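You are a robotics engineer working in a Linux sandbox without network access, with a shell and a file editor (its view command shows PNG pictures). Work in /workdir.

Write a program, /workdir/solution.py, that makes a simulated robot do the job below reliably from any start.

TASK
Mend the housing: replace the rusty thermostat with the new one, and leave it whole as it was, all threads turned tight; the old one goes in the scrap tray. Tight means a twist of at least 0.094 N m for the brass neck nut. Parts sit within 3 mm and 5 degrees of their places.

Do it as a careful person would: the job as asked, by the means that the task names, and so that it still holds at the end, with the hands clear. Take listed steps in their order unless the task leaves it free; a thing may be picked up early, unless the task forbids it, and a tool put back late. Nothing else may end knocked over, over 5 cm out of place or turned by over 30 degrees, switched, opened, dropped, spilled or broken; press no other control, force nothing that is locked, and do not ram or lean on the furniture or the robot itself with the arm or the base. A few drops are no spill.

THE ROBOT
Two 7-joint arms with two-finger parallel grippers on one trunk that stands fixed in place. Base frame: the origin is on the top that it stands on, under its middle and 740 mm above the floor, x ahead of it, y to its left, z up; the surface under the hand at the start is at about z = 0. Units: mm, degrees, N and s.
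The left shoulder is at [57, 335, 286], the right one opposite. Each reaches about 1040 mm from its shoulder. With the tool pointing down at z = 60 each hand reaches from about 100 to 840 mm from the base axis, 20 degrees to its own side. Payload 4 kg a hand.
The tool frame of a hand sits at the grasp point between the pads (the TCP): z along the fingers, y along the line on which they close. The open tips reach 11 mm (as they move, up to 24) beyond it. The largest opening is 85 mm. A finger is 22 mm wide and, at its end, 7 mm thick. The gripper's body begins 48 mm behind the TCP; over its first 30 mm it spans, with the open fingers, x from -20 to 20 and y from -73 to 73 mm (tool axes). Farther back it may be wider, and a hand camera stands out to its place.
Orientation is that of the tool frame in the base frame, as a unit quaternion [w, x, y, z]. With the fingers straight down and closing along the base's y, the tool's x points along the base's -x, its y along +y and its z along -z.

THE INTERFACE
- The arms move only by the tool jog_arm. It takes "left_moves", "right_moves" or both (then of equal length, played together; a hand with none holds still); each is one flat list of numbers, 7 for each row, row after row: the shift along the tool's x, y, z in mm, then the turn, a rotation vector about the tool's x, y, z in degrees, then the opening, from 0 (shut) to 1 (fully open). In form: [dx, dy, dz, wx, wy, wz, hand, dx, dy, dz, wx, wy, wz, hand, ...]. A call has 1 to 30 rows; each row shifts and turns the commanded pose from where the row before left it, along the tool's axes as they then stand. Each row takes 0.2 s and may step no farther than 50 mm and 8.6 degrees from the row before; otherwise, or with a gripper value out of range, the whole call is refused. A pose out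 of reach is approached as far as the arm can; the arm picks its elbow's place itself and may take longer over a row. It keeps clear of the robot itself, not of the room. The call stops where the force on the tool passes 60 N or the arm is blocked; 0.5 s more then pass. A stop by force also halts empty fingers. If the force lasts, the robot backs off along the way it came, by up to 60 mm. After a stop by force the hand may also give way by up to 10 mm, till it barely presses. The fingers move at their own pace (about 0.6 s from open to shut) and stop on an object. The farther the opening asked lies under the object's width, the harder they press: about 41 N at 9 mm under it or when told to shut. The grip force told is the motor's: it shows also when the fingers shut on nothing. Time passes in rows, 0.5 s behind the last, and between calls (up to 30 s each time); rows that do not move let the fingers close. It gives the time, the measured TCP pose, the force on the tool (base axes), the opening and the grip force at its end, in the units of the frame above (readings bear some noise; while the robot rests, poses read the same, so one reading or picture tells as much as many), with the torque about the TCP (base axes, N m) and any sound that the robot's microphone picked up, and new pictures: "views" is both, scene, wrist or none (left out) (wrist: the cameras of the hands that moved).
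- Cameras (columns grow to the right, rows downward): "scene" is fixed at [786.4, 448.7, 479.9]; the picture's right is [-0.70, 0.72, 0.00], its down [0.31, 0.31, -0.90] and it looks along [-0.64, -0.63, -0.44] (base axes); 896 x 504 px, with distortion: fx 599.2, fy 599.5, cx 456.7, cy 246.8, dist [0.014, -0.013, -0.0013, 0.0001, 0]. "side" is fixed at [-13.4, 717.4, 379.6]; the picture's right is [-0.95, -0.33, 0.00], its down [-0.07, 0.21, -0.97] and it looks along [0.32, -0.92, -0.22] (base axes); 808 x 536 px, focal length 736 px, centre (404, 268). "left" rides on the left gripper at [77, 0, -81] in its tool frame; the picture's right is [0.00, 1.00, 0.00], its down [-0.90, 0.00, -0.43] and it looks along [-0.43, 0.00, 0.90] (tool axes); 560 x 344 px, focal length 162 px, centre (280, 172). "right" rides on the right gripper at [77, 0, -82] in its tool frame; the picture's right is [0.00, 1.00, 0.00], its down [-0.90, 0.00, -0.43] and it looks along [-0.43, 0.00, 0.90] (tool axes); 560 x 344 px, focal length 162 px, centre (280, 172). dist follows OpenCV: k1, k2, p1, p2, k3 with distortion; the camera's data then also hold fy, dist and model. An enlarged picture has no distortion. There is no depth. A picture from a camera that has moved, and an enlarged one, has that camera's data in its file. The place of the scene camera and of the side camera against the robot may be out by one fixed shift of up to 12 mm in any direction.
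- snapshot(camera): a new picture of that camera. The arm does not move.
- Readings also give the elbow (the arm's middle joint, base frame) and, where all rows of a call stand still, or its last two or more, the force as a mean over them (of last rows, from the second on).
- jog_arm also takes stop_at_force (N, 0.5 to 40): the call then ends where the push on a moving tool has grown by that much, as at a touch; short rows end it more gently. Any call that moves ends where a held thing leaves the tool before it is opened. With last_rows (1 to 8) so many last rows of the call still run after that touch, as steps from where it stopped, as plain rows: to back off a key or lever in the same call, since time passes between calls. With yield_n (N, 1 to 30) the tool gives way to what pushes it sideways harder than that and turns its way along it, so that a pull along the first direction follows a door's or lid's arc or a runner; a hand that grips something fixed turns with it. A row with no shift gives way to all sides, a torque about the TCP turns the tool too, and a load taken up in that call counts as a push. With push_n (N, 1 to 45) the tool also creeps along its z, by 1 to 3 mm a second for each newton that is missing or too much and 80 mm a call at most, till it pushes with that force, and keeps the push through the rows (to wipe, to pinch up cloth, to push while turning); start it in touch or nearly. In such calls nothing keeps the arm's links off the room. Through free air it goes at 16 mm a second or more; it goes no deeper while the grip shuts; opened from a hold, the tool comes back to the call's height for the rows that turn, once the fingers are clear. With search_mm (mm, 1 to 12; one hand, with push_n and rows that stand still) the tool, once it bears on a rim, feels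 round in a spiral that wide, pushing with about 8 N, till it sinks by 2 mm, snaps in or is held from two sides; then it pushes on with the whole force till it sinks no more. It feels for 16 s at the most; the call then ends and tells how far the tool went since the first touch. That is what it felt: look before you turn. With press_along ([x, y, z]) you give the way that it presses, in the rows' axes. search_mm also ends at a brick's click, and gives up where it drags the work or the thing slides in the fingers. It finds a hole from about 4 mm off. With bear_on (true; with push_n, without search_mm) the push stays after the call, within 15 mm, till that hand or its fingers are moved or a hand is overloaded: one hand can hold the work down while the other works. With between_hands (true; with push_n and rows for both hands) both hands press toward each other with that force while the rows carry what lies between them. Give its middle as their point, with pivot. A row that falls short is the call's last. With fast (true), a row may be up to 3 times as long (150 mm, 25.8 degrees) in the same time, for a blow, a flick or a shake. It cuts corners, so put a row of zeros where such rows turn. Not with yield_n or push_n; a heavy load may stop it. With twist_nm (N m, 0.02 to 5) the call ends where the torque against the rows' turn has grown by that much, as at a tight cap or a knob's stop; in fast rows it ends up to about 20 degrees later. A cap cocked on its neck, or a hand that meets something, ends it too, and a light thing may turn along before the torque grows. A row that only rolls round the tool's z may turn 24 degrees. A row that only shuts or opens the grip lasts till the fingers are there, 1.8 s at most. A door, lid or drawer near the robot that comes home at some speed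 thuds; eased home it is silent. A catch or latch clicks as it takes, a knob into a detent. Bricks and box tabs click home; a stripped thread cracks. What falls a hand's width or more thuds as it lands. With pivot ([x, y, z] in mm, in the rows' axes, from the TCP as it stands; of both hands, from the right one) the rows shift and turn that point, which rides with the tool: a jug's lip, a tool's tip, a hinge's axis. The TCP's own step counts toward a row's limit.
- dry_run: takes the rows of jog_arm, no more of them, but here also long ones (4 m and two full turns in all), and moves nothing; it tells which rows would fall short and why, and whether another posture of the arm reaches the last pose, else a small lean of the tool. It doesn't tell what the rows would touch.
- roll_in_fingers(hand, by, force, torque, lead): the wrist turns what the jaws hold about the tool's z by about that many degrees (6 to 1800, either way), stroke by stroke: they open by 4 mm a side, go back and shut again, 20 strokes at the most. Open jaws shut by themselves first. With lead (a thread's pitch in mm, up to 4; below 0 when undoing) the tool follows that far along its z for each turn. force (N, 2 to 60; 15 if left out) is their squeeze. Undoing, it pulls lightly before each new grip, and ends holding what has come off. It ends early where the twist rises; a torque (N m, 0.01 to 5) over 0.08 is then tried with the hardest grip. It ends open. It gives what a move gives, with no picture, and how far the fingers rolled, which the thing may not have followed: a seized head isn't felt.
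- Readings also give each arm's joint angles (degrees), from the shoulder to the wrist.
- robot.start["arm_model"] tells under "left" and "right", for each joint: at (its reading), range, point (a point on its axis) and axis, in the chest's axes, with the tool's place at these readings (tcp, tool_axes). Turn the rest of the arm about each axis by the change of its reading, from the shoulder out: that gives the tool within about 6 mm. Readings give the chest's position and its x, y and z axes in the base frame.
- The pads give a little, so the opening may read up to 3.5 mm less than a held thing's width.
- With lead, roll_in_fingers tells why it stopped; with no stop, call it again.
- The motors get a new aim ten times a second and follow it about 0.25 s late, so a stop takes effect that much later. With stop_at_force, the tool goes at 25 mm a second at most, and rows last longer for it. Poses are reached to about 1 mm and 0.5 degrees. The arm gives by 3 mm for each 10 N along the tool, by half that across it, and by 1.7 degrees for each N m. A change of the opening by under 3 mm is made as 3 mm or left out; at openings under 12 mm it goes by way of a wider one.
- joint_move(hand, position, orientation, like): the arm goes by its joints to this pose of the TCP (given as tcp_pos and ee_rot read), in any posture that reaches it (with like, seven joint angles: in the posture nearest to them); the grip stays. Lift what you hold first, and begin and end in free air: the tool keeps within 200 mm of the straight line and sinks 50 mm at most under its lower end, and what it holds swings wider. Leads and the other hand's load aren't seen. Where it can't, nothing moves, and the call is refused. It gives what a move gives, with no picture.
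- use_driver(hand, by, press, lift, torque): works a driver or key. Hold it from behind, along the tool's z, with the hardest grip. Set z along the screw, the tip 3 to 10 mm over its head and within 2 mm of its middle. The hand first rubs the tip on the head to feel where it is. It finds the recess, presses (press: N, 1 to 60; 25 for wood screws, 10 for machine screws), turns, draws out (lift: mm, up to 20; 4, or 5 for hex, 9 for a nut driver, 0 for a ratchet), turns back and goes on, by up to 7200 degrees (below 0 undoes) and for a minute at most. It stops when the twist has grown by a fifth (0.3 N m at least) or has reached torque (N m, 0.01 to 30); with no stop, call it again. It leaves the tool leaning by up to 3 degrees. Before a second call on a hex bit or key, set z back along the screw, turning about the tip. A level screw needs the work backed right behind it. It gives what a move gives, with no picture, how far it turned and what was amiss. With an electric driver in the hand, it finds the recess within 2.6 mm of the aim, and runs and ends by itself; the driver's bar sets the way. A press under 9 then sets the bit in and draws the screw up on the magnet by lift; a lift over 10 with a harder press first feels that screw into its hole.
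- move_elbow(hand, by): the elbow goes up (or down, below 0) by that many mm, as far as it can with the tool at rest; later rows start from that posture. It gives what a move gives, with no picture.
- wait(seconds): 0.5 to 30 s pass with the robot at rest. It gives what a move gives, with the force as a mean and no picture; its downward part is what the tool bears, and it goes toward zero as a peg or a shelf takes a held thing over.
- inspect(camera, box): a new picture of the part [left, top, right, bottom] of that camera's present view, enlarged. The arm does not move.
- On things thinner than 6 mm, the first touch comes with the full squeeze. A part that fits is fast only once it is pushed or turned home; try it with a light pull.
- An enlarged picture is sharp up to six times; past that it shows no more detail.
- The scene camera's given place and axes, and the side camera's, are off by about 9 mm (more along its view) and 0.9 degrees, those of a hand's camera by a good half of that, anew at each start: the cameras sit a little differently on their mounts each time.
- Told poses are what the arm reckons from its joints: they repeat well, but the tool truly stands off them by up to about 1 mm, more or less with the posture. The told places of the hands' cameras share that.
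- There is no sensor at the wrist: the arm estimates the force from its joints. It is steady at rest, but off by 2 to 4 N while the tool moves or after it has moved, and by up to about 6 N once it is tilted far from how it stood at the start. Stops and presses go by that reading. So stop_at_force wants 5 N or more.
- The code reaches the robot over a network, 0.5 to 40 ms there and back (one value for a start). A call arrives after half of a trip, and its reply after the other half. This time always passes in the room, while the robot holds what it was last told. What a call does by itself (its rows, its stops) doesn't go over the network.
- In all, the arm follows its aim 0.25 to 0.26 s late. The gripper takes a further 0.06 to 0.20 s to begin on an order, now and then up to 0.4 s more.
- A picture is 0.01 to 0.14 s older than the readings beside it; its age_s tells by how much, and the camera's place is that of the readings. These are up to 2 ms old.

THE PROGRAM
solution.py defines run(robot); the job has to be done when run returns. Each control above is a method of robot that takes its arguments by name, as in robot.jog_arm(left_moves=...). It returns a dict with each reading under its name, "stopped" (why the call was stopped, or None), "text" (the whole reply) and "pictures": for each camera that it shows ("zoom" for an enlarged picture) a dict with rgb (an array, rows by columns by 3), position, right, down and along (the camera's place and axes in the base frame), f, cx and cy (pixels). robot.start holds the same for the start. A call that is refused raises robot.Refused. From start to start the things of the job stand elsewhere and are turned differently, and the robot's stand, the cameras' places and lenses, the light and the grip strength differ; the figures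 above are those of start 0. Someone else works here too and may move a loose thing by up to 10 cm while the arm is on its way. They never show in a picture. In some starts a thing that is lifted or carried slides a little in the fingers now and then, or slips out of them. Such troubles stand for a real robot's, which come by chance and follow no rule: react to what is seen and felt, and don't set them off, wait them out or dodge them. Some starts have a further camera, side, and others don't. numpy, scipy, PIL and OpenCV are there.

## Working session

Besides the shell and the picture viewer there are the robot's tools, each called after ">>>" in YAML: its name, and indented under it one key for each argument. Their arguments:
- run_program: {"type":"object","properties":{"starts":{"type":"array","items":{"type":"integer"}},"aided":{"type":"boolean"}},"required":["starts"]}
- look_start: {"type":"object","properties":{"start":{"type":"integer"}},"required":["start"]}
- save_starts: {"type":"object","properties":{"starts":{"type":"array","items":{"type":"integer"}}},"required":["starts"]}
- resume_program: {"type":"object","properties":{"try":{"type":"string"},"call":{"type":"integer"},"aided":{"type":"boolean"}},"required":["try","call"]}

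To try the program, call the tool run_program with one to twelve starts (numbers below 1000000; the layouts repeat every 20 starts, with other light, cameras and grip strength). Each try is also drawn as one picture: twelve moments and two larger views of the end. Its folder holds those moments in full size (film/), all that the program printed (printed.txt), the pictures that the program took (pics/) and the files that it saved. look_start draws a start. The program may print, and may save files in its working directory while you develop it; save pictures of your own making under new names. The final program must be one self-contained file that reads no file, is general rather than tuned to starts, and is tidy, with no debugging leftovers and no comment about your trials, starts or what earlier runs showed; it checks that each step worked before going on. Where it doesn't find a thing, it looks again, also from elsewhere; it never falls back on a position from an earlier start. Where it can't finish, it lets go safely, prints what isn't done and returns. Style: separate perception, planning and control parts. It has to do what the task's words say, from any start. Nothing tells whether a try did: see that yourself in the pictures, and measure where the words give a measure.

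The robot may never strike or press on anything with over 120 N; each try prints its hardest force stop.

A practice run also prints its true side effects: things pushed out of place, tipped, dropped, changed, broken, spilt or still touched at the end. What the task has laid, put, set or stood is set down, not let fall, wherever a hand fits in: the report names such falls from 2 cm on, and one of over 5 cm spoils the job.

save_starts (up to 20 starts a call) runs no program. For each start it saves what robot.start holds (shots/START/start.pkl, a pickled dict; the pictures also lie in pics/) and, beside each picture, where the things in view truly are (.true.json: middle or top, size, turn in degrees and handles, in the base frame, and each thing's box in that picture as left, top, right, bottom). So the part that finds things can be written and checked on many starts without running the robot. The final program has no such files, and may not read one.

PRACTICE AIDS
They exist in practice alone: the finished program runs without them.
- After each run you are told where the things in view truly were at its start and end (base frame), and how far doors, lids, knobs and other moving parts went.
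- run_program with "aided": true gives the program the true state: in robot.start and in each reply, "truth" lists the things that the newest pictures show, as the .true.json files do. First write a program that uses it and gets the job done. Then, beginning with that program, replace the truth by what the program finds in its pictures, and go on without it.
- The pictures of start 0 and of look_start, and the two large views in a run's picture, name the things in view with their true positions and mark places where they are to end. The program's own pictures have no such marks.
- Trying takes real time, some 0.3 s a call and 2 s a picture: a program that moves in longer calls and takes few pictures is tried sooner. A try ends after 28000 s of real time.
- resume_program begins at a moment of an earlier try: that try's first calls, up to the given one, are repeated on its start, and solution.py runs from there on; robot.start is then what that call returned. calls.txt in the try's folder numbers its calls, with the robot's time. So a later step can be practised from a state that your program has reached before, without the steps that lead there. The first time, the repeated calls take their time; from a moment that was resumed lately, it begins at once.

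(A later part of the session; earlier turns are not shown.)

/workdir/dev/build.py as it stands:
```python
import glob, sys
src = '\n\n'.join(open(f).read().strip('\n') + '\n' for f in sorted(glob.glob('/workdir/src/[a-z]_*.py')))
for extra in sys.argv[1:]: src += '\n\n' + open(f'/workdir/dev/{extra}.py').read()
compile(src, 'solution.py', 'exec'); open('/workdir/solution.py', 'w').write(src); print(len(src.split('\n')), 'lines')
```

```bash
cd /workdir && cat src/a_geometry.py src/b_things.py src/e_plan.py
```

```text
"""Mend the water housing: swap the rusty thermostat for the new one.

Millimetres, degrees and newtons throughout.  The parts are: geometry, what is
known about the things, perception, planning, control, and the job itself.
"""
import itertools

import cv2
import numpy as np
from scipy.spatial import ConvexHull, cKDTree
from scipy.spatial.transform import Rotation

# ---------------------------------------------------------------- geometry


def rotation(vector):
    return Rotation.from_rotvec(np.array(vector, float), degrees=True).as_matrix()


def wrap(angle, middle=0.0, period=360.0):
    """The equivalent of an angle that lies nearest to middle."""
    return (angle - middle + period / 2) % period - period / 2 + middle


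def bearing(vector):
    return float(np.degrees(np.arctan2(vector[1], vector[0])))


def length(vector):
    return float(np.linalg.norm(vector))


class Pose:
    """A place and an orientation; @ chains poses and carries points."""

    def __init__(self, p=(0, 0, 0), R=np.eye(3)):
        self.p, self.R = np.array(p, float), np.array(R, float)

    @classmethod
    def level(cls, p, yaw=0.0):
        return cls(p, rotation([0, 0, yaw]))

    @classmethod
    def turn(cls, vector):
        return cls(R=rotation(vector))

    def __matmul__(self, other):
        if isinstance(other, Pose):
            return Pose(self.p + self.R @ other.p, self.R @ other.R)
        return self.p + np.asarray(other, float) @ self.R.T

    def inverse(self):
        return Pose(-self.p @ self.R, self.R.T)

    def nudged(self, step):
        """Shifted along and turned about its own axes."""
        return self @ Pose(step[:3], rotation(step[3:]))

    def step_to(self, other):
        """The step that nudges this pose into the other."""
        rest = self.inverse() @ other
        return np.r_[rest.p, Rotation.from_matrix(rest.R).as_rotvec(degrees=True)]

    def moved(self, shift):
        return Pose(self.p + shift, self.R)

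    def raised(self, rise):
        return self.moved([0, 0, rise])

    @property
    def yaw(self):
        """Heading, read off the y axis, so that a tool pointing down has one too."""
        return wrap(bearing(self.R[:, 1]) - 90)

    @property
    def tilt(self):
        return float(np.degrees(np.arccos(np.clip(self.R[2, 2], -1, 1))))


def pointing_down(p, yaw):
    return Pose.level(p, yaw) @ Pose.turn([0, 180, 0])


def span(half, step):
    count = int(np.ceil(half / step))
    return np.arange(-count, count + 1) * step


def circle(radius, z, centre=(0, 0), count=32, start=0.0, sweep=360.0):
    angles = np.radians(start + sweep * (np.arange(count) + 0.5) / count)
    return np.c_[centre[0] + radius * np.cos(angles), centre[1] + radius * np.sin(angles),
                 np.full(count, float(z))]


def rectangle(half_x, half_y, z, centre=(0, 0)):
    return np.array([[centre[0] + sx * half_x, centre[1] + sy * half_y, z]
                     for sx, sy in ((-1, -1), (1, -1), (1, 1), (-1, 1))], float)


def box(xs, ys, zs):
    return np.array(list(itertools.product(xs, ys, zs)), float)
# ---------------------------------------------------------------- the things

# Colour cues: weights on log red, green and blue that give more inside an edge than outside.
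ANY = (0, 0, 0)
LIGHT = (1 / 3, 1 / 3, 1 / 3)
DARK = (-1 / 3, -1 / 3, -1 / 3)
BLUE = (-0.5, 0, 0.5)
RED = (0.6, -0.6, 0)
BRASS = (0, 0.6, -0.6)
BRASS_TINT = ((-0.12, 0.4), (0.2, 3))

CAMERA = Pose([77, 0, -81.8], rotation([0, -25.46, 0]) @ rotation([0, 0, 90]))
CHECK_GAP = 25.5

# Measures in the housing's frame: its origin is on the table, the studs lie along x, the spout leans to y.
BOARD_TOP, PLATE_TOP = 12.0, 23.0
BOARD = Pose([0, 73, 0])
STUDS = (55, -55)
THERMOSTAT_SEAT, NECK_SEAT = 59.5, 75.0
NUT_SEAT, THREAD_START, PITCH = 81.5, 89.0, 1.25
TIGHT = 0.094


def along(corners, count, closed=True):
    """Evenly spaced points of a polygon, and its direction at each."""
    corners = np.vstack([corners, corners[:1]]) if closed else np.asarray(corners, float)
    sides = np.diff(corners, axis=0)
    lengths = np.linalg.norm(sides, axis=1) + 1e-9
    ends = np.cumsum(lengths)
    at = (np.arange(count) + 0.5) / count * ends[-1]
    side = np.searchsorted(ends, at)
    ways = sides[side] / lengths[side, None]
    return corners[side + 1] - ways * (ends[side] - at)[:, None], ways


class Rim:
    """The edge of a face, anticlockwise seen from the side that it faces."""

    def __init__(self, corners, cue, count, facing=(0, 0, 1), closed=True):
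        self.points, self.ways = along(corners, count, closed)
        self.cue, self.facing = cue, np.array(facing, float)

    def sample(self, eye):
        sight = eye - self.points
        shown = sight @ self.facing > 0.15 * np.linalg.norm(sight, axis=1)
        return self.points[shown], self.ways[shown]


class Solid:
    """A convex part.  Its outline depends on where it is seen from, and it hides what lies behind it."""

    def __init__(self, corners, cue, count):
        self.corners, self.cue, self.count = np.vstack(corners), cue, count
        self.planes = np.unique(ConvexHull(self.corners).equations.round(2), axis=0)

    def sample(self, eye):
        sight = self.corners - eye
        ahead = sight.mean(0) / length(sight.mean(0))
        side = np.cross(ahead, np.eye(3)[np.argmin(abs(ahead))])
        side /= length(side)
        flat = sight @ np.c_[side, np.cross(side, ahead)] / np.maximum(sight @ ahead, 1.0)[:, None]
        order = cv2.convexHull(1000 * flat.astype(np.float32), returnPoints=False)[:, 0]
        return along(self.corners[order], self.count)

    def hides(self, points, eye):
        outside = points @ self.planes[:, :3].T + self.planes[:, 3] + 0.9
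        rate = (eye - points) @ self.planes[:, :3].T + 1e-9
        crossing = -outside / rate
        return np.where(rate < 0, crossing, 0).max(1) < np.where(rate > 0, crossing, 1).min(1)


def rims(corners, cue, count):
    """The edges of a face and of its mirror image below the origin."""
    return [Rim(corners, cue, count), Rim(corners * [1, -1, -1], cue, count, (0, 0, -1))]


def rounded(half_x, half_y, radius, z):
    return np.vstack([circle(radius, z, corner[:2], 6, 180 + 90 * i, 90)
                      for i, corner in enumerate(rectangle(half_x - radius, half_y - radius, z))])


def tip_reach(gap):
    """How far the finger tips stand beyond the grasp point."""
    return 24.5 - 13.5 * (gap / 85) ** 2


def finger_solids(gap):
    """Boxes in the tool's frame that cover what the hand's own camera sees of the hand."""
    tip, half = tip_reach(gap), gap / 2
    solids = [box((-21, 21), (-73, 73), (-78, -46))]
    for side in (-1, 1):
        solids.append(box((-11.5, 11.5), (side * (half - 0.2), side * (half + 8.5)), (tip - 40, tip + 0.8)))
        solids.append(box((-14, 14), (side * (half + 4), side * (half + 17)), (tip - 45, tip - 7)))
        solids.append(np.vstack([box((-20, 20), (side * half, side * (half + 28)), [tip - 36]),
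                                 box((-20, 20), (side * 5, side * 75), [-60])]))
    return solids


class Thing:
    """A kind of thing: how it looks, the room that it takes, and how it is held.

    tint bounds its log(red / green) and log(green / blue) against those of the board,
    and it counts as seen when the share sure of its edges shows.
    Its origin stands foot above what it rests on.  It is gripped across its own x,
    with the grasp point grip above its origin, and is width wide there.
    Its waist, a height and a width, can be gripped from any side.
    lies are the ways in which it comes to rest: each a tilt, and the sides that may be down.
    """

    def __init__(self, edges, bulk=(), tint=None, sure=0.52, size=0, period=360,
                 foot=0, grip=0, width=0, waist=None, lies=()):
        self.edges, self.tint, self.sure, self.size, self.period = edges, tint, sure, size, period
        self.solids = [edge for edge in edges if isinstance(edge, Solid)]
        self.bulk = np.vstack([np.zeros((0, 3)), *bulk])
        self.foot, self.grip, self.width, self.waist = foot, grip, width, waist
        self.spare = 10 + size / 15
        self.opening = width + self.spare
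        self.lies = [Pose.turn([0, tilt, 0]) @ Pose.turn([0, 0, -side]) for tilt, sides in lies for side in sides]

    def holds(self):
        """The poses of the tool, in the thing's frame, in which it can be gripped."""
        return [pointing_down([0, 0, self.grip], 90 + turn) for turn in range(0, 360, min(self.period, 180))]


def flange(z):
    points = np.vstack([circle(37, z, count=48)] + [circle(12, z, (x, 0), 24) for x in STUDS])
    return points[cv2.convexHull(points[:, :2].astype(np.float32), returnPoints=False)[:, 0]]


def bridge_edges():
    """The sides of the two legs that carry a thermostat's bridge."""
    return [Rim([[k * x, k * y, z] for x, y, z in line], ANY, 8, (0, 0.93 * k, 0.38), False)
            for k in (1, -1) for line in ([(6, 9, 22.1), (6, 14.8, 7.9)], [(-6, 14.8, 7.9), (-6, 9, 22.1)])]


def finger_edges(side):
    """The face of one finger that its camera sees, at an opening of CHECK_GAP."""
    lines = [((14.4, 17), (14.4, -13.4), LIGHT, 14), ((15.4, -13.4), (18.4, -13.4), ANY, 6),
             ((19.4, -13.4), (19.4, 10), LIGHT, 12), ((18.9, 20.4), (13.9, 20.4), ANY, 8),
             ((22.4, 12), (19.9, 12), DARK, 5), ((24.9, -5), (24.9, 6), DARK, 6)]
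    return [Rim([[11, side * y, z] for y, z in (a, b)][::side], cue, count, (1, 0, 0), False)
            for a, b, cue, count in lines]


def thermostat(tint):
    return Thing([Solid([circle(26.9, 2.6), circle(26.9, 4.6)], DARK, 60), Rim(circle(23.8, 4.8), LIGHT, 50),
                  Rim(circle(17, 4.8), ANY, 24), Rim(rectangle(6, 9, 22.1), ANY, 40),
                  Rim(circle(1.9, 22.6), ANY, 14), *bridge_edges(),
                  Solid([rectangle(4.5, 14.5, z) for z in (3.5, -19.5)] + [circle(12.2, -19.5, count=16)], ANY, 30),
                  Rim(circle(23.8, 2.4)[::-1], LIGHT, 50, (0, 0, -1)), Rim(circle(6, -23)[::-1], ANY, 20, (0, 0, -1))],
                 [circle(27, 4, count=16), circle(12, -23, count=8), rectangle(6, 9, 23)],
                 tint, size=54, period=180, foot=23, grip=35.5, width=12.2, waist=(3.6, 53),
                 lies=[(0, [0]), (30, (0, 90)), (62, range(0, 180, 30)), (136, range(0, 180, 45))])


FINGERS = Thing(finger_edges(1) + finger_edges(-1))
HOUSING = Thing([Solid([rounded(100, 70, 8.5, z) for z in (BOARD_TOP, PLATE_TOP)], BLUE, 200),
                 Rim(rectangle(55.05, 7.1, 24.4, (0, -57.9)), LIGHT, 60)],
                [box(span(100, 20), span(70, 14), [PLATE_TOP]), along(flange(65), 36)[0], circle(20, 65, count=8),
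                 box(STUDS, [0], [75, 85]), box([-85, -70], [-12, 0, 12], [55])],
                tint=((-1, -0.13), (-1.5, -0.32)), size=200, foot=-BOARD_TOP)
TRAY = Thing([Solid([rectangle(64.8, 54.6, z) for z in (0, 28)], RED, 120),
              Rim(rectangle(61.8, 51.6, 28), ANY, 60)],
             [along(rectangle(63, 53, 28), 48)[0]], tint=((0.22, 2), (-1, -0.12)), size=130, period=180)
NUT = Thing([Solid([circle(7.5, z, count=6) for z in (-5.3, 5.3)]
                     + [circle(6.26, z, count=18) for z in (-6.55, 6.55)], BRASS, 60),
             *rims(circle(6.26, 6.55), ANY, 30), *rims(circle(4.24, 6.55), DARK, 30)],
            [circle(7.5, z, count=6) for z in (-6.5, 6.5)],
            tint=BRASS_TINT, sure=0.68, size=16, period=60, foot=6.5, grip=19.5, width=12.8, waist=(0, 14),
            lies=[(0, [0]), (90, [0])])
MOUTH = Pose([0, 25.2, 63.9], rotation([-35.2, 0, 0]))
NECK = Thing([Rim(flange(-0.8), ANY, 100), Solid([flange(-0.8), flange(-9.2)], ANY, 60),
              *[Rim(circle(4.5, 0, (x, 0)), DARK, 16) for x in STUDS],
              Solid([circle(r, z, count=20) for r, z in ((24.9, 0), (24.9, 19.5), (22.2, 27), (17, 33))], ANY, 40),
              Solid([MOUTH @ circle(16.9, z, count=20) for z in (-3.5, -42)], ANY, 40),
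              Solid([MOUTH @ circle(r, z, count=20) for r, z in ((16.5, 0), (18.4, -3.2), (18.4, -6))], ANY, 44),
              Rim(MOUTH @ circle(13.6, 0), DARK, 30, MOUTH.R[:, 2])],
             [along(flange(z), 36)[0] for z in (0, -10)] + [circle(25, 24, count=16)]
             + [MOUTH @ circle(18, z, count=16) for z in (-2, -20)],
             tint=((-0.3, -0.04), (-0.5, -0.17)), size=134, foot=10, grip=33, width=48.3, waist=(16, 48.3),
             lies=[(0, [0]), (18, range(0, 360, 90)), *[(tilt, range(50, 131, 20)) for tilt in (88, 103)],
                   *[(tilt, range(-130, -49, 20)) for tilt in (106, 120)]])
NEW_THERMOSTAT = thermostat(BRASS_TINT)
OLD_THERMOSTAT = thermostat(((0.11, 0.28), (-0.17, 0.05)))
# ---------------------------------------------------------------- planning

OUTWARD = {"left": 1, "right": -1}
UPPER_ARM, FOREARM, WRIST = 421.0, 314.3, 309.5
UNREACHABLE = 1000.0    # costs from here up mean that a pose is out of reach
ROOM = 12.0             # kept between the hand and everything else
LOW_THINGS = 46.0       # nothing that the program has no model of stands higher
CRUISE = 400.0          # a height at which the hand is above everything
LEANS = (-35.0, 60.0)   # how far the tool may lean near the board, with its camera down and up


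class Item:
    def __init__(self, name, thing):
        self.name, self.thing, self.pose = name, thing, None

    def __str__(self):
        return "the " + self.name

    @property
    def bulk(self):
        return self.pose @ self.thing.bulk


class Bench:
    """What is known of where things are."""

    def __init__(self):
        self.housing, self.tray = Item("housing", HOUSING), Item("scrap tray", TRAY)
        self.neck = Item("outlet neck", NECK)
        self.old, self.new = Item("rusty thermostat", OLD_THERMOSTAT), Item("new thermostat", NEW_THERMOSTAT)
        self.nuts = [Item("first nut", NUT), Item("second nut", NUT)]
        self.items = [self.housing, self.tray, self.neck, self.old, self.new, *self.nuts]
        self.board, self.wood, self.clutter = None, USUAL_WOOD, None

    def furnish(self, housing):
        """Takes the board and the fitted parts to be where the housing's pose puts them."""
        self.housing.pose, self.board = housing, housing @ BOARD
        self.neck.pose, self.old.pose = housing.raised(NECK_SEAT), housing.raised(THERMOSTAT_SEAT)
        for nut, stud in zip(self.nuts, STUDS):
            nut.pose = self.on_stud(stud, NUT_SEAT)

    def others(self, *without):
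        return [item for item in self.items if item.pose and item not in without]

    def on_housing(self, item):
        return bool(item.pose) and length((item.pose.p - self.housing.pose.p)[:2]) < 65 and item.pose.p[2] > 55

    def move_housing(self, pose):
        change = pose @ self.housing.pose.inverse()
        for item in filter(self.on_housing, self.items):
            item.pose = change @ item.pose
        self.housing.pose = pose

    def on_stud(self, stud, z, yaw=0.0):
        return Pose.level(self.housing.pose @ [stud, 0, z], yaw)

    def stud_under(self, pose):
        """The stud that a nut in this pose sits on, if any."""
        for stud in STUDS:
            if length((pose.p - self.on_stud(stud, 0).p)[:2]) < 2.5 and pose.p[2] < THREAD_START + 1.5:
                return stud
        return None

    def free_seats(self, item):
        """The places on the housing that an item could be in."""
        if item in self.nuts:
            taken = [self.stud_under(nut.pose) for nut in self.nuts if nut.pose and nut is not item]
            return [self.on_stud(stud, z) for stud in STUDS if stud not in taken for z in (THREAD_START, NUT_SEAT)]
        if item is self.neck:
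            return [self.housing.pose.raised(NECK_SEAT + rise) for rise in (0, 20)]
        if item in (self.old, self.new) and not self.on_housing(self.neck):
            return [self.housing.pose.raised(THERMOSTAT_SEAT)]
        return []

    def lookalikes(self, item):
        """The bulk of whatever else has an item's colour."""
        if item is self.neck:
            return [self.housing.bulk[HOUSING.bulk[:, 2] > PLATE_TOP]]
        return [other.bulk for other in self.others(item) if other.thing.tint == item.thing.tint]

    def obstacles(self, *without):
        """Points on everything that stands up from the board, the leaflet behind it included."""
        clouds = [item.bulk for item in self.others(*without)]
        if self.board:
            leaflet = box(span(320, 16), [163], np.arange(0, 280, 12))
            leaflet[:, 1] += 0.4 * leaflet[:, 2]
            clouds += [self.board @ leaflet, self.board @ box([-304, 304], span(140, 10), [40])]
        return np.vstack([np.zeros((0, 3)), *clouds])

    def skyline(self, *without):
        """How high the things stand that may not be where they were last seen."""
        if self.board and not all(item.pose for item in self.items):
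            return 185.0
        loose = [item for item in self.others(self.housing, *without) if not self.on_housing(item)]
        return max([LOW_THINGS] + [item.bulk[:, 2].max() for item in loose])

    def ground(self, view, pixel, rise):
        """The point of whatever lies under something that shows at a pixel, rise above it."""
        flange_top = NECK_SEAT if self.on_housing(self.neck) else NECK_SEAT - NECK.foot
        surfaces = [(self.housing.pose, 62, 12, flange_top), (self.housing.pose, 36, 28, flange_top),
                    (self.housing.pose, 100, 70, PLATE_TOP), (self.tray.pose, 62, 52, BOARD_TOP + 4),
                    (self.board, 310, 150, BOARD_TOP)]
        for frame, half_x, half_y, z in surfaces:
            point = view.on_level(pixel, z + rise) - [0, 0, rise]
            if frame and (abs(frame.inverse() @ point)[:2] < [half_x, half_y]).all():
                return point
        return view.on_level(pixel, rise) - [0, 0, rise]


def cheapest(options):
    return min(options, key=lambda option: option[0])


def shoulder(side):
    return np.array([57, 335 * OUTWARD[side], 286.0])


def wrist(side, pose):
    """The way from the shoulder to the wrist."""
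    return pose @ [0, 0, -WRIST] - shoulder(side)


def posture(side, pose):
    """The joint angles for a pose, with the elbow straight over the way to the wrist."""
    way, mirror = wrist(side, pose), OUTWARD[side]
    bend = np.arccos(np.clip((way @ way - UPPER_ARM ** 2 - FOREARM ** 2) / (2 * UPPER_ARM * FOREARM), -1, 1))
    stoop = bearing([way[2], length(way[:2])]) - bearing([UPPER_ARM + FOREARM * np.cos(bend), FOREARM * np.sin(bend)])
    forearm = rotation([0, 0, bearing(way)]) @ rotation([0, stoop + np.degrees(bend), 0])
    rest = forearm.T @ pose.R @ rotation([0, 0, 180])
    twist = wrap(bearing(rest[:, 2]), 0, 180)
    rest = rotation([0, 0, -twist]) @ rest
    return [-mirror * bearing(way), stoop, 0.0, float(np.degrees(bend)), mirror * twist,
            bearing(rest[::-2, 2]), mirror * bearing(rest[1, 1::-1])]


def easy_yaw(side, point):
    """The tool's heading at which the wrist is in the middle of its roll."""
    return bearing(point - shoulder(side)) + 180


def roll(side, pose):
    return wrap(pose.yaw - easy_yaw(side, pose.p))


def strain(side, pose):
    """How awkward a pose is for an arm: 0 when easy, UNREACHABLE or more when out of reach."""
    way, joints = wrist(side, pose), posture(side, pose)
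    margins = np.array([(718 - length(way)) / 50, (length(way[:2]) - 245) / 50, (143 - joints[3]) / 10,
                        (110 - abs(joints[5])) / 15, (160 - abs(joints[6])) / 55])
    return UNREACHABLE * (1 - margins.min()) if margins.min() < 0 else 10 * (np.maximum(1 - margins, 0) ** 2).sum()


def within_reach(side, pose, slack=0.0):
    """The pose, drawn in toward the shoulder or pushed out from it as far as the arm needs."""
    way = wrist(side, pose)
    radius = np.clip(length(way[:2]), 235 + slack, np.sqrt((724 - slack) ** 2 - way[2] ** 2))
    return pose.moved(np.r_[way[:2] * (radius / length(way[:2]) - 1), 0])


def hand_boxes(gap, load=None):
    """Corners of boxes, in the tool's frame, that cover the hand and the points of its load."""
    tip, half = tip_reach(gap), gap / 2
    boxes = [([-22, -62 - gap / 8, -80], [22, 62 + gap / 8, -48]), ([-50, -45, -330], [45, 45, -78]),
             ([40, -28, -150], [102, 28, -70]), ([-20, -half - 30, -48], [20, half + 30, tip - 34]),
             ([-14, -half - 16, -48], [14, half + 16, tip - 8]), ([-11, -half - 8, -48], [11, half + 8, tip])]
    if load is not None:
        boxes.append((load.min(0), load.max(0)))
    return np.array(boxes, float)


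def lowest(pose, boxes):
    return pose.p[2] + (boxes * pose.R[2]).min(1).sum(1).min()


def clearance(pose, boxes, cloud):
    """The least distance from the boxes to the cloud; below 0 where they overlap."""
    points = (pose.inverse() @ cloud)[:, None]
    beyond = np.maximum(boxes[:, 0] - points, points - boxes[:, 1])
    return (np.linalg.norm(np.maximum(beyond, 0), axis=-1) + np.minimum(beyond.max(-1), 0)).min(initial=1000)


def hardship(side, pose, boxes, cloud):
    """What speaks against a pose: an awkward arm, and lack of room."""
    room = min(clearance(pose, boxes, cloud), lowest(pose, boxes[:3]) - BOARD_TOP)
    return strain(side, pose) + min(60 * max(1 - room / ROOM, 0) ** 2, UNREACHABLE / 2)


def line(start, goal, stride, turn=8.0):
    """Poses along the straight way to a goal."""
    step = start.step_to(goal)
    count = int(max(np.ceil(length(step[:3]) / stride), np.ceil(length(step[3:]) / turn), 1))
    return [start.nudged(step * (i + 1) / count) for i in range(count)]


def sweep(side, start, goal, stride):
    """Poses along an arc round the shoulder, which keeps the arm within its reach and its roll."""
    def terms(pose):
        away = pose.p - shoulder(side)
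        lean = pointing_down(pose.p, pose.yaw).step_to(pose)[3:]
        return np.r_[length(away[:2]), bearing(away), pose.p[2], easy_yaw(side, pose.p) + roll(side, pose), lean]

    first, change = terms(start), terms(goal) - terms(start)
    way = length([change[0], (first[0] + max(change[0], 0)) * np.radians(change[1]), change[2]])
    count = int(max(np.ceil(way / stride), np.ceil((abs(change[3]) + 1.5 * length(change[4:])) / 8), 1))
    poses = []
    for i in range(count + 1):
        radius, angle, z, yaw, *lean = first + change * i / count
        poses.append(pointing_down(Pose.level([*shoulder(side)[:2], z], angle) @ [radius, 0, 0], yaw) @ Pose.turn(lean))
    return poses


def route(side, start, goal, boxes, cloud, skyline, stride):
    """Up, across at the least height that clears everything, and down again."""
    height = max(max(pose.p[2], skyline + ROOM + pose.p[2] - lowest(pose, boxes)) for pose in (start, goal))
    while True:
        across = sweep(side, start.raised(height - start.p[2]), goal.raised(height - goal.p[2]), stride)
        if height > CRUISE or min(clearance(pose, boxes, cloud) for pose in across) > ROOM - 2:
            break
        height += 8
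    marks = [within_reach(side, pose) for pose in line(start, across[0], stride) + across
             + line(across[-1], goal, stride / 2)[:-1]] + [goal]
    return [pose for here, there in zip([start] + marks, marks) for pose in line(here, there, 48, 8.2)]


def lean_to_right(held):
    """The tool's lean, camera up, at which a thing that it holds stands upright."""
    return bearing([-held.R[2, 2], held.R[0, 2]])


def is_askew(thing, held):
    """Whether a thing is held too far from its plain hold to be fitted."""
    plain = [hold.step_to(held.inverse()) for hold in thing.holds()]
    return not any(length(step[:3]) < 9 and length(step[3:]) < 8 for step in plain)


def grips(thing, pose):
    """Each way to grip a thing: its drawback, the tool's pose and the width.

    Beside the plain holds there are leaning ones at its waist, for a thing that lies on its side or in a corner.
    """
    ways = [(0.0, pose @ hold, thing.width) for hold in thing.holds() if pose.tilt < 20]
    headings = [tool.yaw for _, tool, _ in ways] or [bearing(pose.R[:, 2]) + turn for turn in (0, 180)]
    height, width = thing.waist
    room = thing.foot + height - 1.2
    for heading, lean in itertools.product(headings, (0, 15, -15, 30, -30, 42, -42)):
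        tool = pointing_down(pose @ [0, 0, height], heading) @ Pose.turn([0, lean, 0])
        righting = lean_to_right(tool.inverse() @ pose)
        aside = max(11 - room, 0) * np.sign(righting)
        corner = (11 - aside * np.sign(lean)) * abs(np.sin(np.radians(lean)))
        depth = min((room - corner) / np.cos(np.radians(lean)), 6)
        if depth > 2.5:
            drawback = 40 + abs(righting - np.clip(righting, *LEANS)) + abs(lean) / 4
            ways.append((drawback, tool.nudged([aside, 0, depth - tip_reach(width), 0, 0, 0]), width))
    return ways


def set_on(spot, thing, held, boxes):
    """The pose in which to set a held thing on a spot: upright, or as nearly so as the tool can lean."""
    righting = lean_to_right(held)
    turned = spot @ held.inverse() @ Pose.turn([0, np.clip(righting, *LEANS) - righting, 0]) @ held
    pose = Pose(spot.p, turned.R)
    underside = min((pose @ thing.bulk)[:, 2].min(), lowest(pose @ held.inverse(), boxes[:6]))
    return pose.raised(spot.p[2] - thing.foot - underside)


def stroke_middle(side, housing, stud):
    """The tool's heading at mid-stroke on a nut: the fingers close square to the way to the spout."""
    inward = housing.yaw + bearing(MOUTH.p - [stud, 0, 0])
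    place = housing @ [stud, 0, NUT_SEAT + NUT.grip]
    return min((inward, inward + 180), key=lambda yaw: (yaw != inward) + max(
        strain(side, pointing_down(place, yaw + end)) for end in (-40, 40)))


def free_spots(bench, item, start):
    """Poses on bare board for an item, with what speaks against each; the best come first."""
    thing, board = item.thing, bench.board
    edge = board @ along(rectangle(298, 150, 0), 300)[0]
    taken = cKDTree(np.vstack([bench.clutter, edge, *[other.bulk for other in bench.others(item)]])[:, :2])
    places = board @ box(span(270, 15), span(120, 15), [BOARD_TOP + thing.foot])
    places = places[(abs(bench.housing.pose.inverse() @ places)[:, :2] > [100, 70]).any(1)]
    spots = []
    for turn in range(0, thing.period, 30 if thing is NUT else 90):
        ground = np.vstack([thing.bulk, [0, 0, 0]]) @ rotation([0, 0, board.yaw + turn]).T
        room = taken.query((places[:, None] + ground)[..., :2])[0].min(1)
        costs = np.maximum(30 - room, 0) + 0.08 * np.linalg.norm((places - start)[:, :2], axis=1)
        if bench.new.pose and thing is NECK:
            costs += 0.3 * np.maximum(150 - np.linalg.norm((places - bench.new.pose.p)[:, :2], axis=1), 0)
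        spots += [(cost, Pose.level(place, board.yaw + turn)) for cost, place in zip(costs[room > 6], places[room > 6])]
    return sorted(spots, key=lambda spot: spot[0])
```

```bash
cd /workdir && cat src/c_engine.py src/d_find.py; cat dev/lg.sh dev/ed.py
```

```text
# ---------------------------------------------------------------- perception

USUAL_WOOD = np.array([0.13, 0.26])


class View:
    """A picture from a hand's camera, with the pose that it was taken from."""

    def __init__(self, picture, tool, mount, gap):
        self.rgb = cv2.GaussianBlur(picture["rgb"].astype(np.float32), (0, 0), 0.7)
        self.log = np.log(self.rgb + 8)
        self.f = picture["f"]
        self.centre = np.array([picture["cx"], picture["cy"]]) - 0.5
        self.tool, self.camera = tool, tool @ mount
        self.clear = np.ones(self.rgb.shape[:2], np.uint8)
        for solid in finger_solids(gap):
            self.hide(tool @ solid)

    def hide(self, solid):
        """Notes that a convex solid covers part of the picture."""
        corners = np.round(self.project(solid)).astype(np.int32)
        cv2.fillConvexPoly(self.clear, cv2.convexHull(corners), 0)

    def project(self, points):
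        seen = self.camera.inverse() @ points
        return self.centre + self.f * seen[..., :2] / np.maximum(seen[..., 2:], 1.0)

    def rays(self, pixels):
        flat = (np.asarray(pixels, float) - self.centre) / self.f
        return np.concatenate([flat, np.ones_like(flat[..., :1])], -1) @ self.camera.R.T

    def on_level(self, pixels, z):
        rays = self.rays(pixels)
        return self.camera.p + rays * (z - self.camera.p[2]) / np.minimum(rays[..., 2:], -0.05)

    @staticmethod
    def read(image, pixels, smooth=cv2.INTER_LINEAR):
        pixels = pixels.astype(np.float32)
        return cv2.remap(image, pixels[..., 0], pixels[..., 1], smooth)

    def shows(self, pixels):
        """Which pixels lie in the picture and are not covered by the fingers."""
        size = np.array(self.clear.shape[::-1])
        within = ((pixels > 4) & (pixels < size - 5)).all(-1)
        return within & (self.read(self.clear, pixels, cv2.INTER_NEAREST) > 0)


class Trace:
    """The edges that a thing in a given pose should show in one view."""

    def __init__(self, thing, pose, view):
        self.view = view
        eye = pose.inverse() @ view.camera.p
        parts = [(*edge.sample(eye), edge.cue) for edge in thing.edges]
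        points = np.vstack([points for points, _, _ in parts])
        bare = np.ones(len(points), bool)
        for solid in thing.solids:
            bare &= ~solid.hides(points, eye)
        self.points = points[bare]
        self.cues = np.vstack([np.tile(cue, (len(points), 1)) for points, _, cue in parts])[bare]
        ahead = self.points + 0.1 * np.vstack([ways for _, ways, _ in parts])[bare]
        self.pixels = view.project(pose @ self.points)
        along = view.project(pose @ ahead) - self.pixels
        along /= np.linalg.norm(along, axis=1, keepdims=True) + 1e-9
        self.outward = np.c_[-along[:, 1], along[:, 0]]
        self.scale = view.f / max((view.camera.inverse() @ pose.p)[2], 30.0)
        self.visible = view.shows(self.pixels[None])[0]

    def contrast(self, change, axis):
        """How far a change of log colour across each edge point is the expected one."""
        cues = np.expand_dims(self.cues, axis)
        either = np.linalg.norm(change, axis=-1) / np.sqrt(3)
        return np.where(cues.any(-1), np.maximum((change * cues).sum(-1), 0), either)

    def agreement(self, pose, shifts, grain, blurred):
        """A rough score for each of many shifts of the pose."""
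        view = self.view
        pixels = view.project((pose @ self.points)[None] + shifts[:, None])
        across = self.outward * max(0.7 * grain * self.scale, 1.0)
        change = view.read(blurred, pixels - across) - view.read(blurred, pixels + across)
        found = self.contrast(change, 0)
        shown = view.shows(pixels - across) & view.shows(pixels + across)
        return (shown * found / (found + 0.2)).sum(1) / np.maximum(shown.sum(1), 0.4 * len(self.points))

    def seek(self, reach):
        """For each edge point, how far outward the nearest fitting edge lies, and a weight."""
        reach = max(reach * self.scale, 2.0)
        offsets = np.arange(-np.ceil(reach) - 2, np.ceil(reach) + 2.1, 0.5)
        pixels = self.pixels[:, None] + self.outward[:, None] * offsets[:, None]
        colour = self.view.read(self.view.rgb, pixels)
        slope = np.linalg.norm(colour[:, 2:] - colour[:, :-2], axis=-1)
        before, here, after = slope[:, 1:-3], slope[:, 2:-2], slope[:, 3:-1]
        log = np.log(colour + 8)
        found = self.contrast(log[:, :-6] - log[:, 6:], 1)
        shown = self.view.shows(pixels)
        found *= (here >= before) & (here >= after) & (here > 2.0) & shown[:, :-6] & shown[:, 6:]
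        offsets = offsets[3:-3]
        rows = np.arange(len(found))
        best = np.argmax(found / (found + 0.15) * (1 - 0.5 * (offsets / (reach + 1)) ** 2), axis=1)
        a, b, c = before[rows, best], here[rows, best], after[rows, best]
        exact = offsets[best] + np.clip(0.25 * (a - c) / np.minimum(a - 2 * b + c, -1e-6), -0.3, 0.3)
        return exact, self.visible * np.clip(found[rows, best] / 0.08 - 0.3, 0, 1)


def fit(thing, pose, views, spread, reaches):
    """Draws a pose onto the thing's edges; spread says how far each freedom may go.

    Returns the pose, and the share of its visible edges that the pictures bear out.
    """
    spread = np.maximum(np.array(spread, float), 1e-4)
    start, x = pose, np.zeros(6)
    for reach in reaches:
        misses, weights, slopes = [], [], []
        for view in views:
            trace = Trace(thing, pose, view)
            found, weight = trace.seek(reach)
            shifted = [view.project(start.nudged(x + 0.01 * unit) @ trace.points) for unit in np.eye(6)]
            slopes.append(((shifted - trace.pixels) * trace.outward).sum(-1).T / 0.01 / trace.scale)
            misses.append(found / trace.scale)
            weights.append(weight)
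        miss, weight, slope = np.concatenate(misses), np.concatenate(weights), np.vstack(slopes)
        step, fine = np.zeros(6), max(0.6 / trace.scale, 0.15, reach / 8)
        for width in np.geomspace(max(reach / 1.5, fine), fine, 8):
            trust = weight / (1 + ((miss - slope @ step) / width) ** 2) ** 2 / (3 * width) ** 2
            step = np.linalg.solve(slope.T @ (slope * trust[:, None]) + np.diag(spread ** -2),
                                   slope.T @ (trust * miss) - x / spread ** 2)
        x = x + step
        pose = start.nudged(x)
    return pose, support(thing, pose, views)


def support(thing, pose, views):
    hits = shown = whole = 0
    for view in views:
        trace = Trace(thing, pose, view)
        near = max(0.35, 1.0 / trace.scale)
        found, weight = trace.seek(near)
        hits += (weight * np.exp(-(found / trace.scale / near) ** 4)).sum()
        shown += trace.visible.sum()
        whole += len(found)
    return hits / max(shown, 0.35 * whole, 1)


def match(thing, guesses, shifts, grain, views, spread, tries=5):
    """Tries each guess at each shift, fits the likeliest and returns the best fit."""
    blurred, ranked = {}, []
    for guess in guesses:
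        scores = 0
        for view in views:
            trace = Trace(thing, guess, view)
            if view not in blurred:
                blurred[view] = cv2.GaussianBlur(view.log, (0, 0), max(0.35 * grain * trace.scale, 0.5))
            scores = scores + trace.agreement(guess, shifts, grain, blurred[view])
        ranked.append((scores.max(), guess.moved(shifts[scores.argmax()])))
    ranked.sort(key=lambda entry: -entry[0])
    reaches = [*np.geomspace(1.5 * grain, 0.5, 6), 0.4]
    return max((fit(thing, pose, views, spread, reaches) for _, pose in ranked[:tries]),
               key=lambda result: result[1])


def calibrate(sightings, fingers=None):
    """The camera's mount, the housing's pose and the error left in each view.

    Each sighting is a view and the pose fitted in it alone: of the housing, or of the fingers.
    """
    plate, pads = rectangle(70, 50, PLATE_TOP), box([11], [0], [-12, 18])
    first = Pose.level([*sightings[0][1].p[:2], 0], sightings[0][1].yaw)
    spread = np.array([6, 6, 8, 1, 1, 1, 50, 50, 10.0])

    def solved(x):
        return CAMERA.nudged(x[:6]), first.nudged([x[6], x[7], 0, 0, 0, x[8]])

    def miss(view, pose, due_pose, marks, mount):
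        seen = view.camera.inverse() @ pose @ marks
        due = (view.tool @ mount).inverse() @ due_pose @ marks
        return (due[:, :2] - seen[:, :2] * due[:, 2:] / seen[:, 2:]).ravel()

    def misses(x):
        mount, housing = solved(x)
        parts = [miss(view, pose, housing, plate, mount) for view, pose in sightings]
        if fingers:
            parts.append(4 * miss(*fingers, fingers[0].tool, pads, mount))
        return np.concatenate(parts + [0.5 * x / spread])

    x = np.zeros(9)
    for _ in range(5):
        now = misses(x)
        slope = np.array([misses(x + 0.01 * unit) - now for unit in np.eye(9)]).T / 0.01
        x -= np.linalg.lstsq(slope, now, rcond=None)[0]
    errors = np.sqrt((misses(x)[:8 * len(sightings)].reshape(-1, 8) ** 2).mean(1))
    return (*solved(x), errors)


def recognise(thing, guess, views, loose, turn=180, rise=2.0, tilt=4.0, sure=None):
    """The thing's pose, if it shows within loose mm and turn degrees of the guess; else None."""
    finest = max(thing.size / 60, 0.7)
    best = fit(thing, guess, views, [2, 2, rise, tilt, tilt, 3], [3, 2, 1.4, 1, 0.7, 0.5, 0.4])
    for reach, grain in ((loose, max(loose / 7, finest)), (finest, finest)):
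        turns = span(min(turn, thing.period / 2), min(np.degrees(5 * grain / thing.size), 12))
        guesses = [guess @ Pose.level((0, 0, 0), angle) for angle in turns]
        shifts = box(span(reach, grain), span(reach, grain), [0])
        found = match(thing, guesses, shifts, grain, views, [2 * grain, 2 * grain, rise, tilt, tilt, 10])
        best = found if found[1] > best[1] + 0.02 else best
        guess = best[0]
    return best[0] if best[1] > (sure or thing.sure) else None


def recognise_fallen(thing, ground, views, loose):
    """The pose of a thing that lies, any way up, within loose mm of a point on the ground; else None."""
    guesses = []
    for lie in thing.lies:
        bulk = lie @ thing.bulk
        lie = lie.moved(-np.r_[bulk.mean(0)[:2], bulk[:, 2].min()])
        guesses += [Pose.level(ground, yaw) @ lie for yaw in range(0, 360, 12)]
    grain = loose / 7
    shifts = box(span(loose, grain), span(loose, grain), [0])
    spread, middle = [8, 8, 8, 12, 12, 12], Pose(thing.bulk.mean(0))
    best = match(thing, guesses, shifts, grain, views, spread, tries=30)
    shifts = box(*[span(grain, grain / 2)] * 3)
    for angle in (16, 10, 6):
        guesses = [best[0] @ middle @ Pose.turn(turn) @ middle.inverse() for turn in box(*[span(angle, angle)] * 3)]
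        best = max(best, match(thing, guesses, shifts, grain / 2, views, spread, tries=8), key=lambda found: found[1])
    return best[0] if best[1] > thing.sure else None


def recognise_on_stud(seat, view):
    """The pose of a nut anywhere on the thread above its seat; else None."""
    guesses = [seat @ Pose.level((0, 0, 0), angle) for angle in span(30, 10)]
    shifts = box(span(1.4, 0.7), span(1.4, 0.7), np.arange(0, THREAD_START - NUT_SEAT + 1, 0.7))
    pose, _ = match(NUT, guesses, shifts, 0.7, [view], [1, 1, 2, 1, 1, 10])
    upright = Pose.level([*seat.p[:2], pose.p[2]], pose.yaw)
    pose, quality = fit(NUT, upright, [view], [0.4, 0.4, 2, 0.5, 0.5, 3], [2, 1.4, 1, 0.7, 0.5, 0.4])
    return pose if quality > 0.6 else None


def recognise_fingers(view):
    """The tool's pose as the look of its own fingers tells it; else None."""
    view.clear[:] = 1
    shifts = box([0], span(3, 0.5), span(4, 0.5)) @ view.tool.R.T
    pose, quality = match(FINGERS, [view.tool], shifts, 0.5, [view], [1, 1, 1, 0.5, 0.5, 0.5])
    return pose if quality > 0.75 else None


def recognise_held(thing, held, view):
    """The pose of a thing in the tool's frame: as last known, unless the view speaks against that."""
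    guess = view.tool @ held
    pose, quality = fit(thing, guess, [view], [0.6, 1.5, 0.4, 1, 0.5, 1], [2, 1.4, 1, 0.7, 0.5, 0.4])
    guesses = [guess @ Pose.turn([pitch, 0, 0]) for pitch in span(18, 6)]
    shifts = box([0], span(8, 1), span(8, 1)) @ guess.R.T
    slid, slid_quality = match(thing, guesses, shifts, 1.0, [view], [0.6, 2, 2, 6, 0.5, 2], tries=7)
    if slid_quality > quality + 0.06:
        pose, quality = slid, slid_quality
    return view.tool.inverse() @ pose if quality > thing.sure - 0.07 else None


class Chart:
    """A view redrawn as if from straight above, on the level and along the axes of a frame."""

    STEP = 2.0

    def __init__(self, view, frame, half_x, half_y):
        xs, ys = span(half_x, self.STEP), span(half_y, self.STEP)
        self.points = (frame @ box(xs, ys, [0])).reshape(len(xs), len(ys), 3)
        self.pixels = view.project(self.points)
        self.shown = view.shows(self.pixels)
        self.log = view.read(view.log, self.pixels)
        self.tint = self.log[..., :2] - self.log[..., 1:]

    def blurred(self, image, width):
        return cv2.GaussianBlur(image.astype(np.float32), (0, 0), width / self.STEP)

    def patches(self, thing, wood):
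        """The pixels at which something of the thing's colour and size shows, likeliest first."""
        low, high = np.transpose(thing.tint) + wood
        mask = self.shown & ((self.tint > low) & (self.tint < high)).all(-1)
        score = self.blurred(mask, thing.size / 3) - self.blurred(mask, thing.size / 1.3)
        around = np.ones([int(thing.size / 2 / self.STEP) * 2 + 1] * 2, np.uint8)
        peaks = (score == cv2.dilate(score, around)) & (score > 0.04) & self.shown
        return self.pixels[peaks][np.argsort(-score[peaks])]

    def commonest_tint(self):
        return np.median(self.tint[self.shown], axis=0)

    def clutter(self, wood):
        """The points that are not seen to be bare wood."""
        tinted = (abs(self.tint - wood) > [0.1, 0.16]).any(-1)
        brightness = self.log.mean(-1)
        edged = abs(brightness - self.blurred(brightness, 5)) > 0.12
        return self.points[self.blurred(tinted | edged | ~self.shown, 2) > 0.5]
#!/bin/bash
# lg.sh run_dir [from_pattern] [lines]
grep -v "stop: stopped in row.*force on the tool changed" /workdir/runs/$1/log.txt | grep -v "comes_away False" | sed 's/truetilt/tt/; s/  */ /g' | grep -A${3:-400} -m1 -- "${2:-=====}" | cut -c1-${4:-170}
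def sub(name, old, new, count=1):
    p = f'/workdir/{name}'; s = open(p).read()
    assert s.count(old) >= 1, (name, old[:60]); assert count == 0 or s.count(old) == count, (name, s.count(old), old[:60])
    open(p, 'w').write(s.replace(old, new))
def between(name, start, end, new):
    p = f'/workdir/{name}'; s = open(p).read(); i = s.index(start); j = s.index(end, i + 1) if end else len(s)
    open(p, 'w').write(s[:i] + new + s[j:])
```

```bash
cd /workdir && python dev/build.py harness && ls runs | tail -30 | tr '\n' ' '; nproc; cat dev/drops.py | head -40
```

```text
1732 lines
013_start0 014_start0 015_start0 016_start0 017_start0 018_start0 019_start101 019_start102 019_start104 019_start105 019_start106 019_start109 019_start110 019_start111 019_start112 019_start115 019_start116 019_start117 020_start200 020_start201 020_start202 020_start203 020_start204 020_start205 020_start207 020_start208 020_start210 020_start213 020_start214 020_start218 2
# ---- drop data
def true_of(name, near=None):
    T = [t for t in ST['truth'] or [] if t['name'] == name and 'centre' in t]
    return T
def photos(w, item, other=None):
    name = NAMES[id(item.thing)]; h = w.hand; b = w.bench
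    h.creep(h.aim.raised(max(230 - h.aim.p[2], 5)), 25, stride=10)
    v = next(w.stations()); T = true_of(name)
    if other is not None and len(T) > 1: T = [max(T, key=lambda t: length(np.array(t['centre']) - other))]
    if not T: print('LOST', name); item.pose = None; return None
    t = T[0]; c = np.array(t['centre']); print('DROP', name, 'H', np.round(b.housing.pose.inverse() @ c), 'tilt', t['tilt'], t['foot_top_z'])
    say('DATA far', v.n, name, c.tolist()); z = h.look(c, .55 * item.thing.size + 25); say('DATA zoom', z.n, name, c.tolist())
    item.pose = Pose(c - [0, 0, 25 if item.thing is NECK else 0])
    top = t['foot_top_z'][1]
    for turn in (-50, 60):
        place = np.array([c[0], c[1], max(top, 46) + 45])
        tool = pointing_down(place, easy_yaw(h.side, place) + turn)
        while hardship(h.side, tool, w.boxes(30), b.obstacles()) > 20 and tool.p[2] < 260: tool = tool.raised(15)
        if not np.isfinite(strain(h.side, tool)): continue
        w.go(tool, item.thing.opening); z = h.look(c, .55 * item.thing.size + 20); say('DATA near', z.n, name, c.tolist())
    return c
def drop(w, item, rng, lean):
    h = w.hand; b = w.bench
    spot = free_spots(b, item, h.aim.p + [*rng.uniform(-120, 120, 2), 0])[0][1]
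    _, spot = w.easiest_turn(spot, item.thing.period)
    goal = w.tool_for(spot).raised(25)
    if lean:
        w.go(goal.raised(50)); tool = h.aim @ Pose.turn([rng.uniform(-15, 15), rng.uniform(25, 50), 0])
        h.fly(line(h.aim, tool, 20)); h.play([(h.aim, item.thing.width + 12)]); w.load = None
        h.fly(line(h.aim, goal.raised(110), 20))
    else:
        poses = route(h.side, h.aim, goal, w.boxes(0), b.obstacles(item), 24); k = rng.integers(2, max(len(poses) - 4, 3))
        poses = poses[:k + 3]
        h.play([(p, SHUT if i < k else item.thing.width + 12) for i, p in enumerate(poses)]); w.load = None
    h.robot.wait(seconds=2)
def run(robot):
    try:
        r = Spy(robot); w = Worker(r); b = w.bench
        rng = np.random.default_rng(int(abs(sum(robot.start['left_tcp_pos'])) * 10) + int(robot.start['pictures']['left']['rgb'].mean() * 100))
        get_ready(w); cur = {}
```

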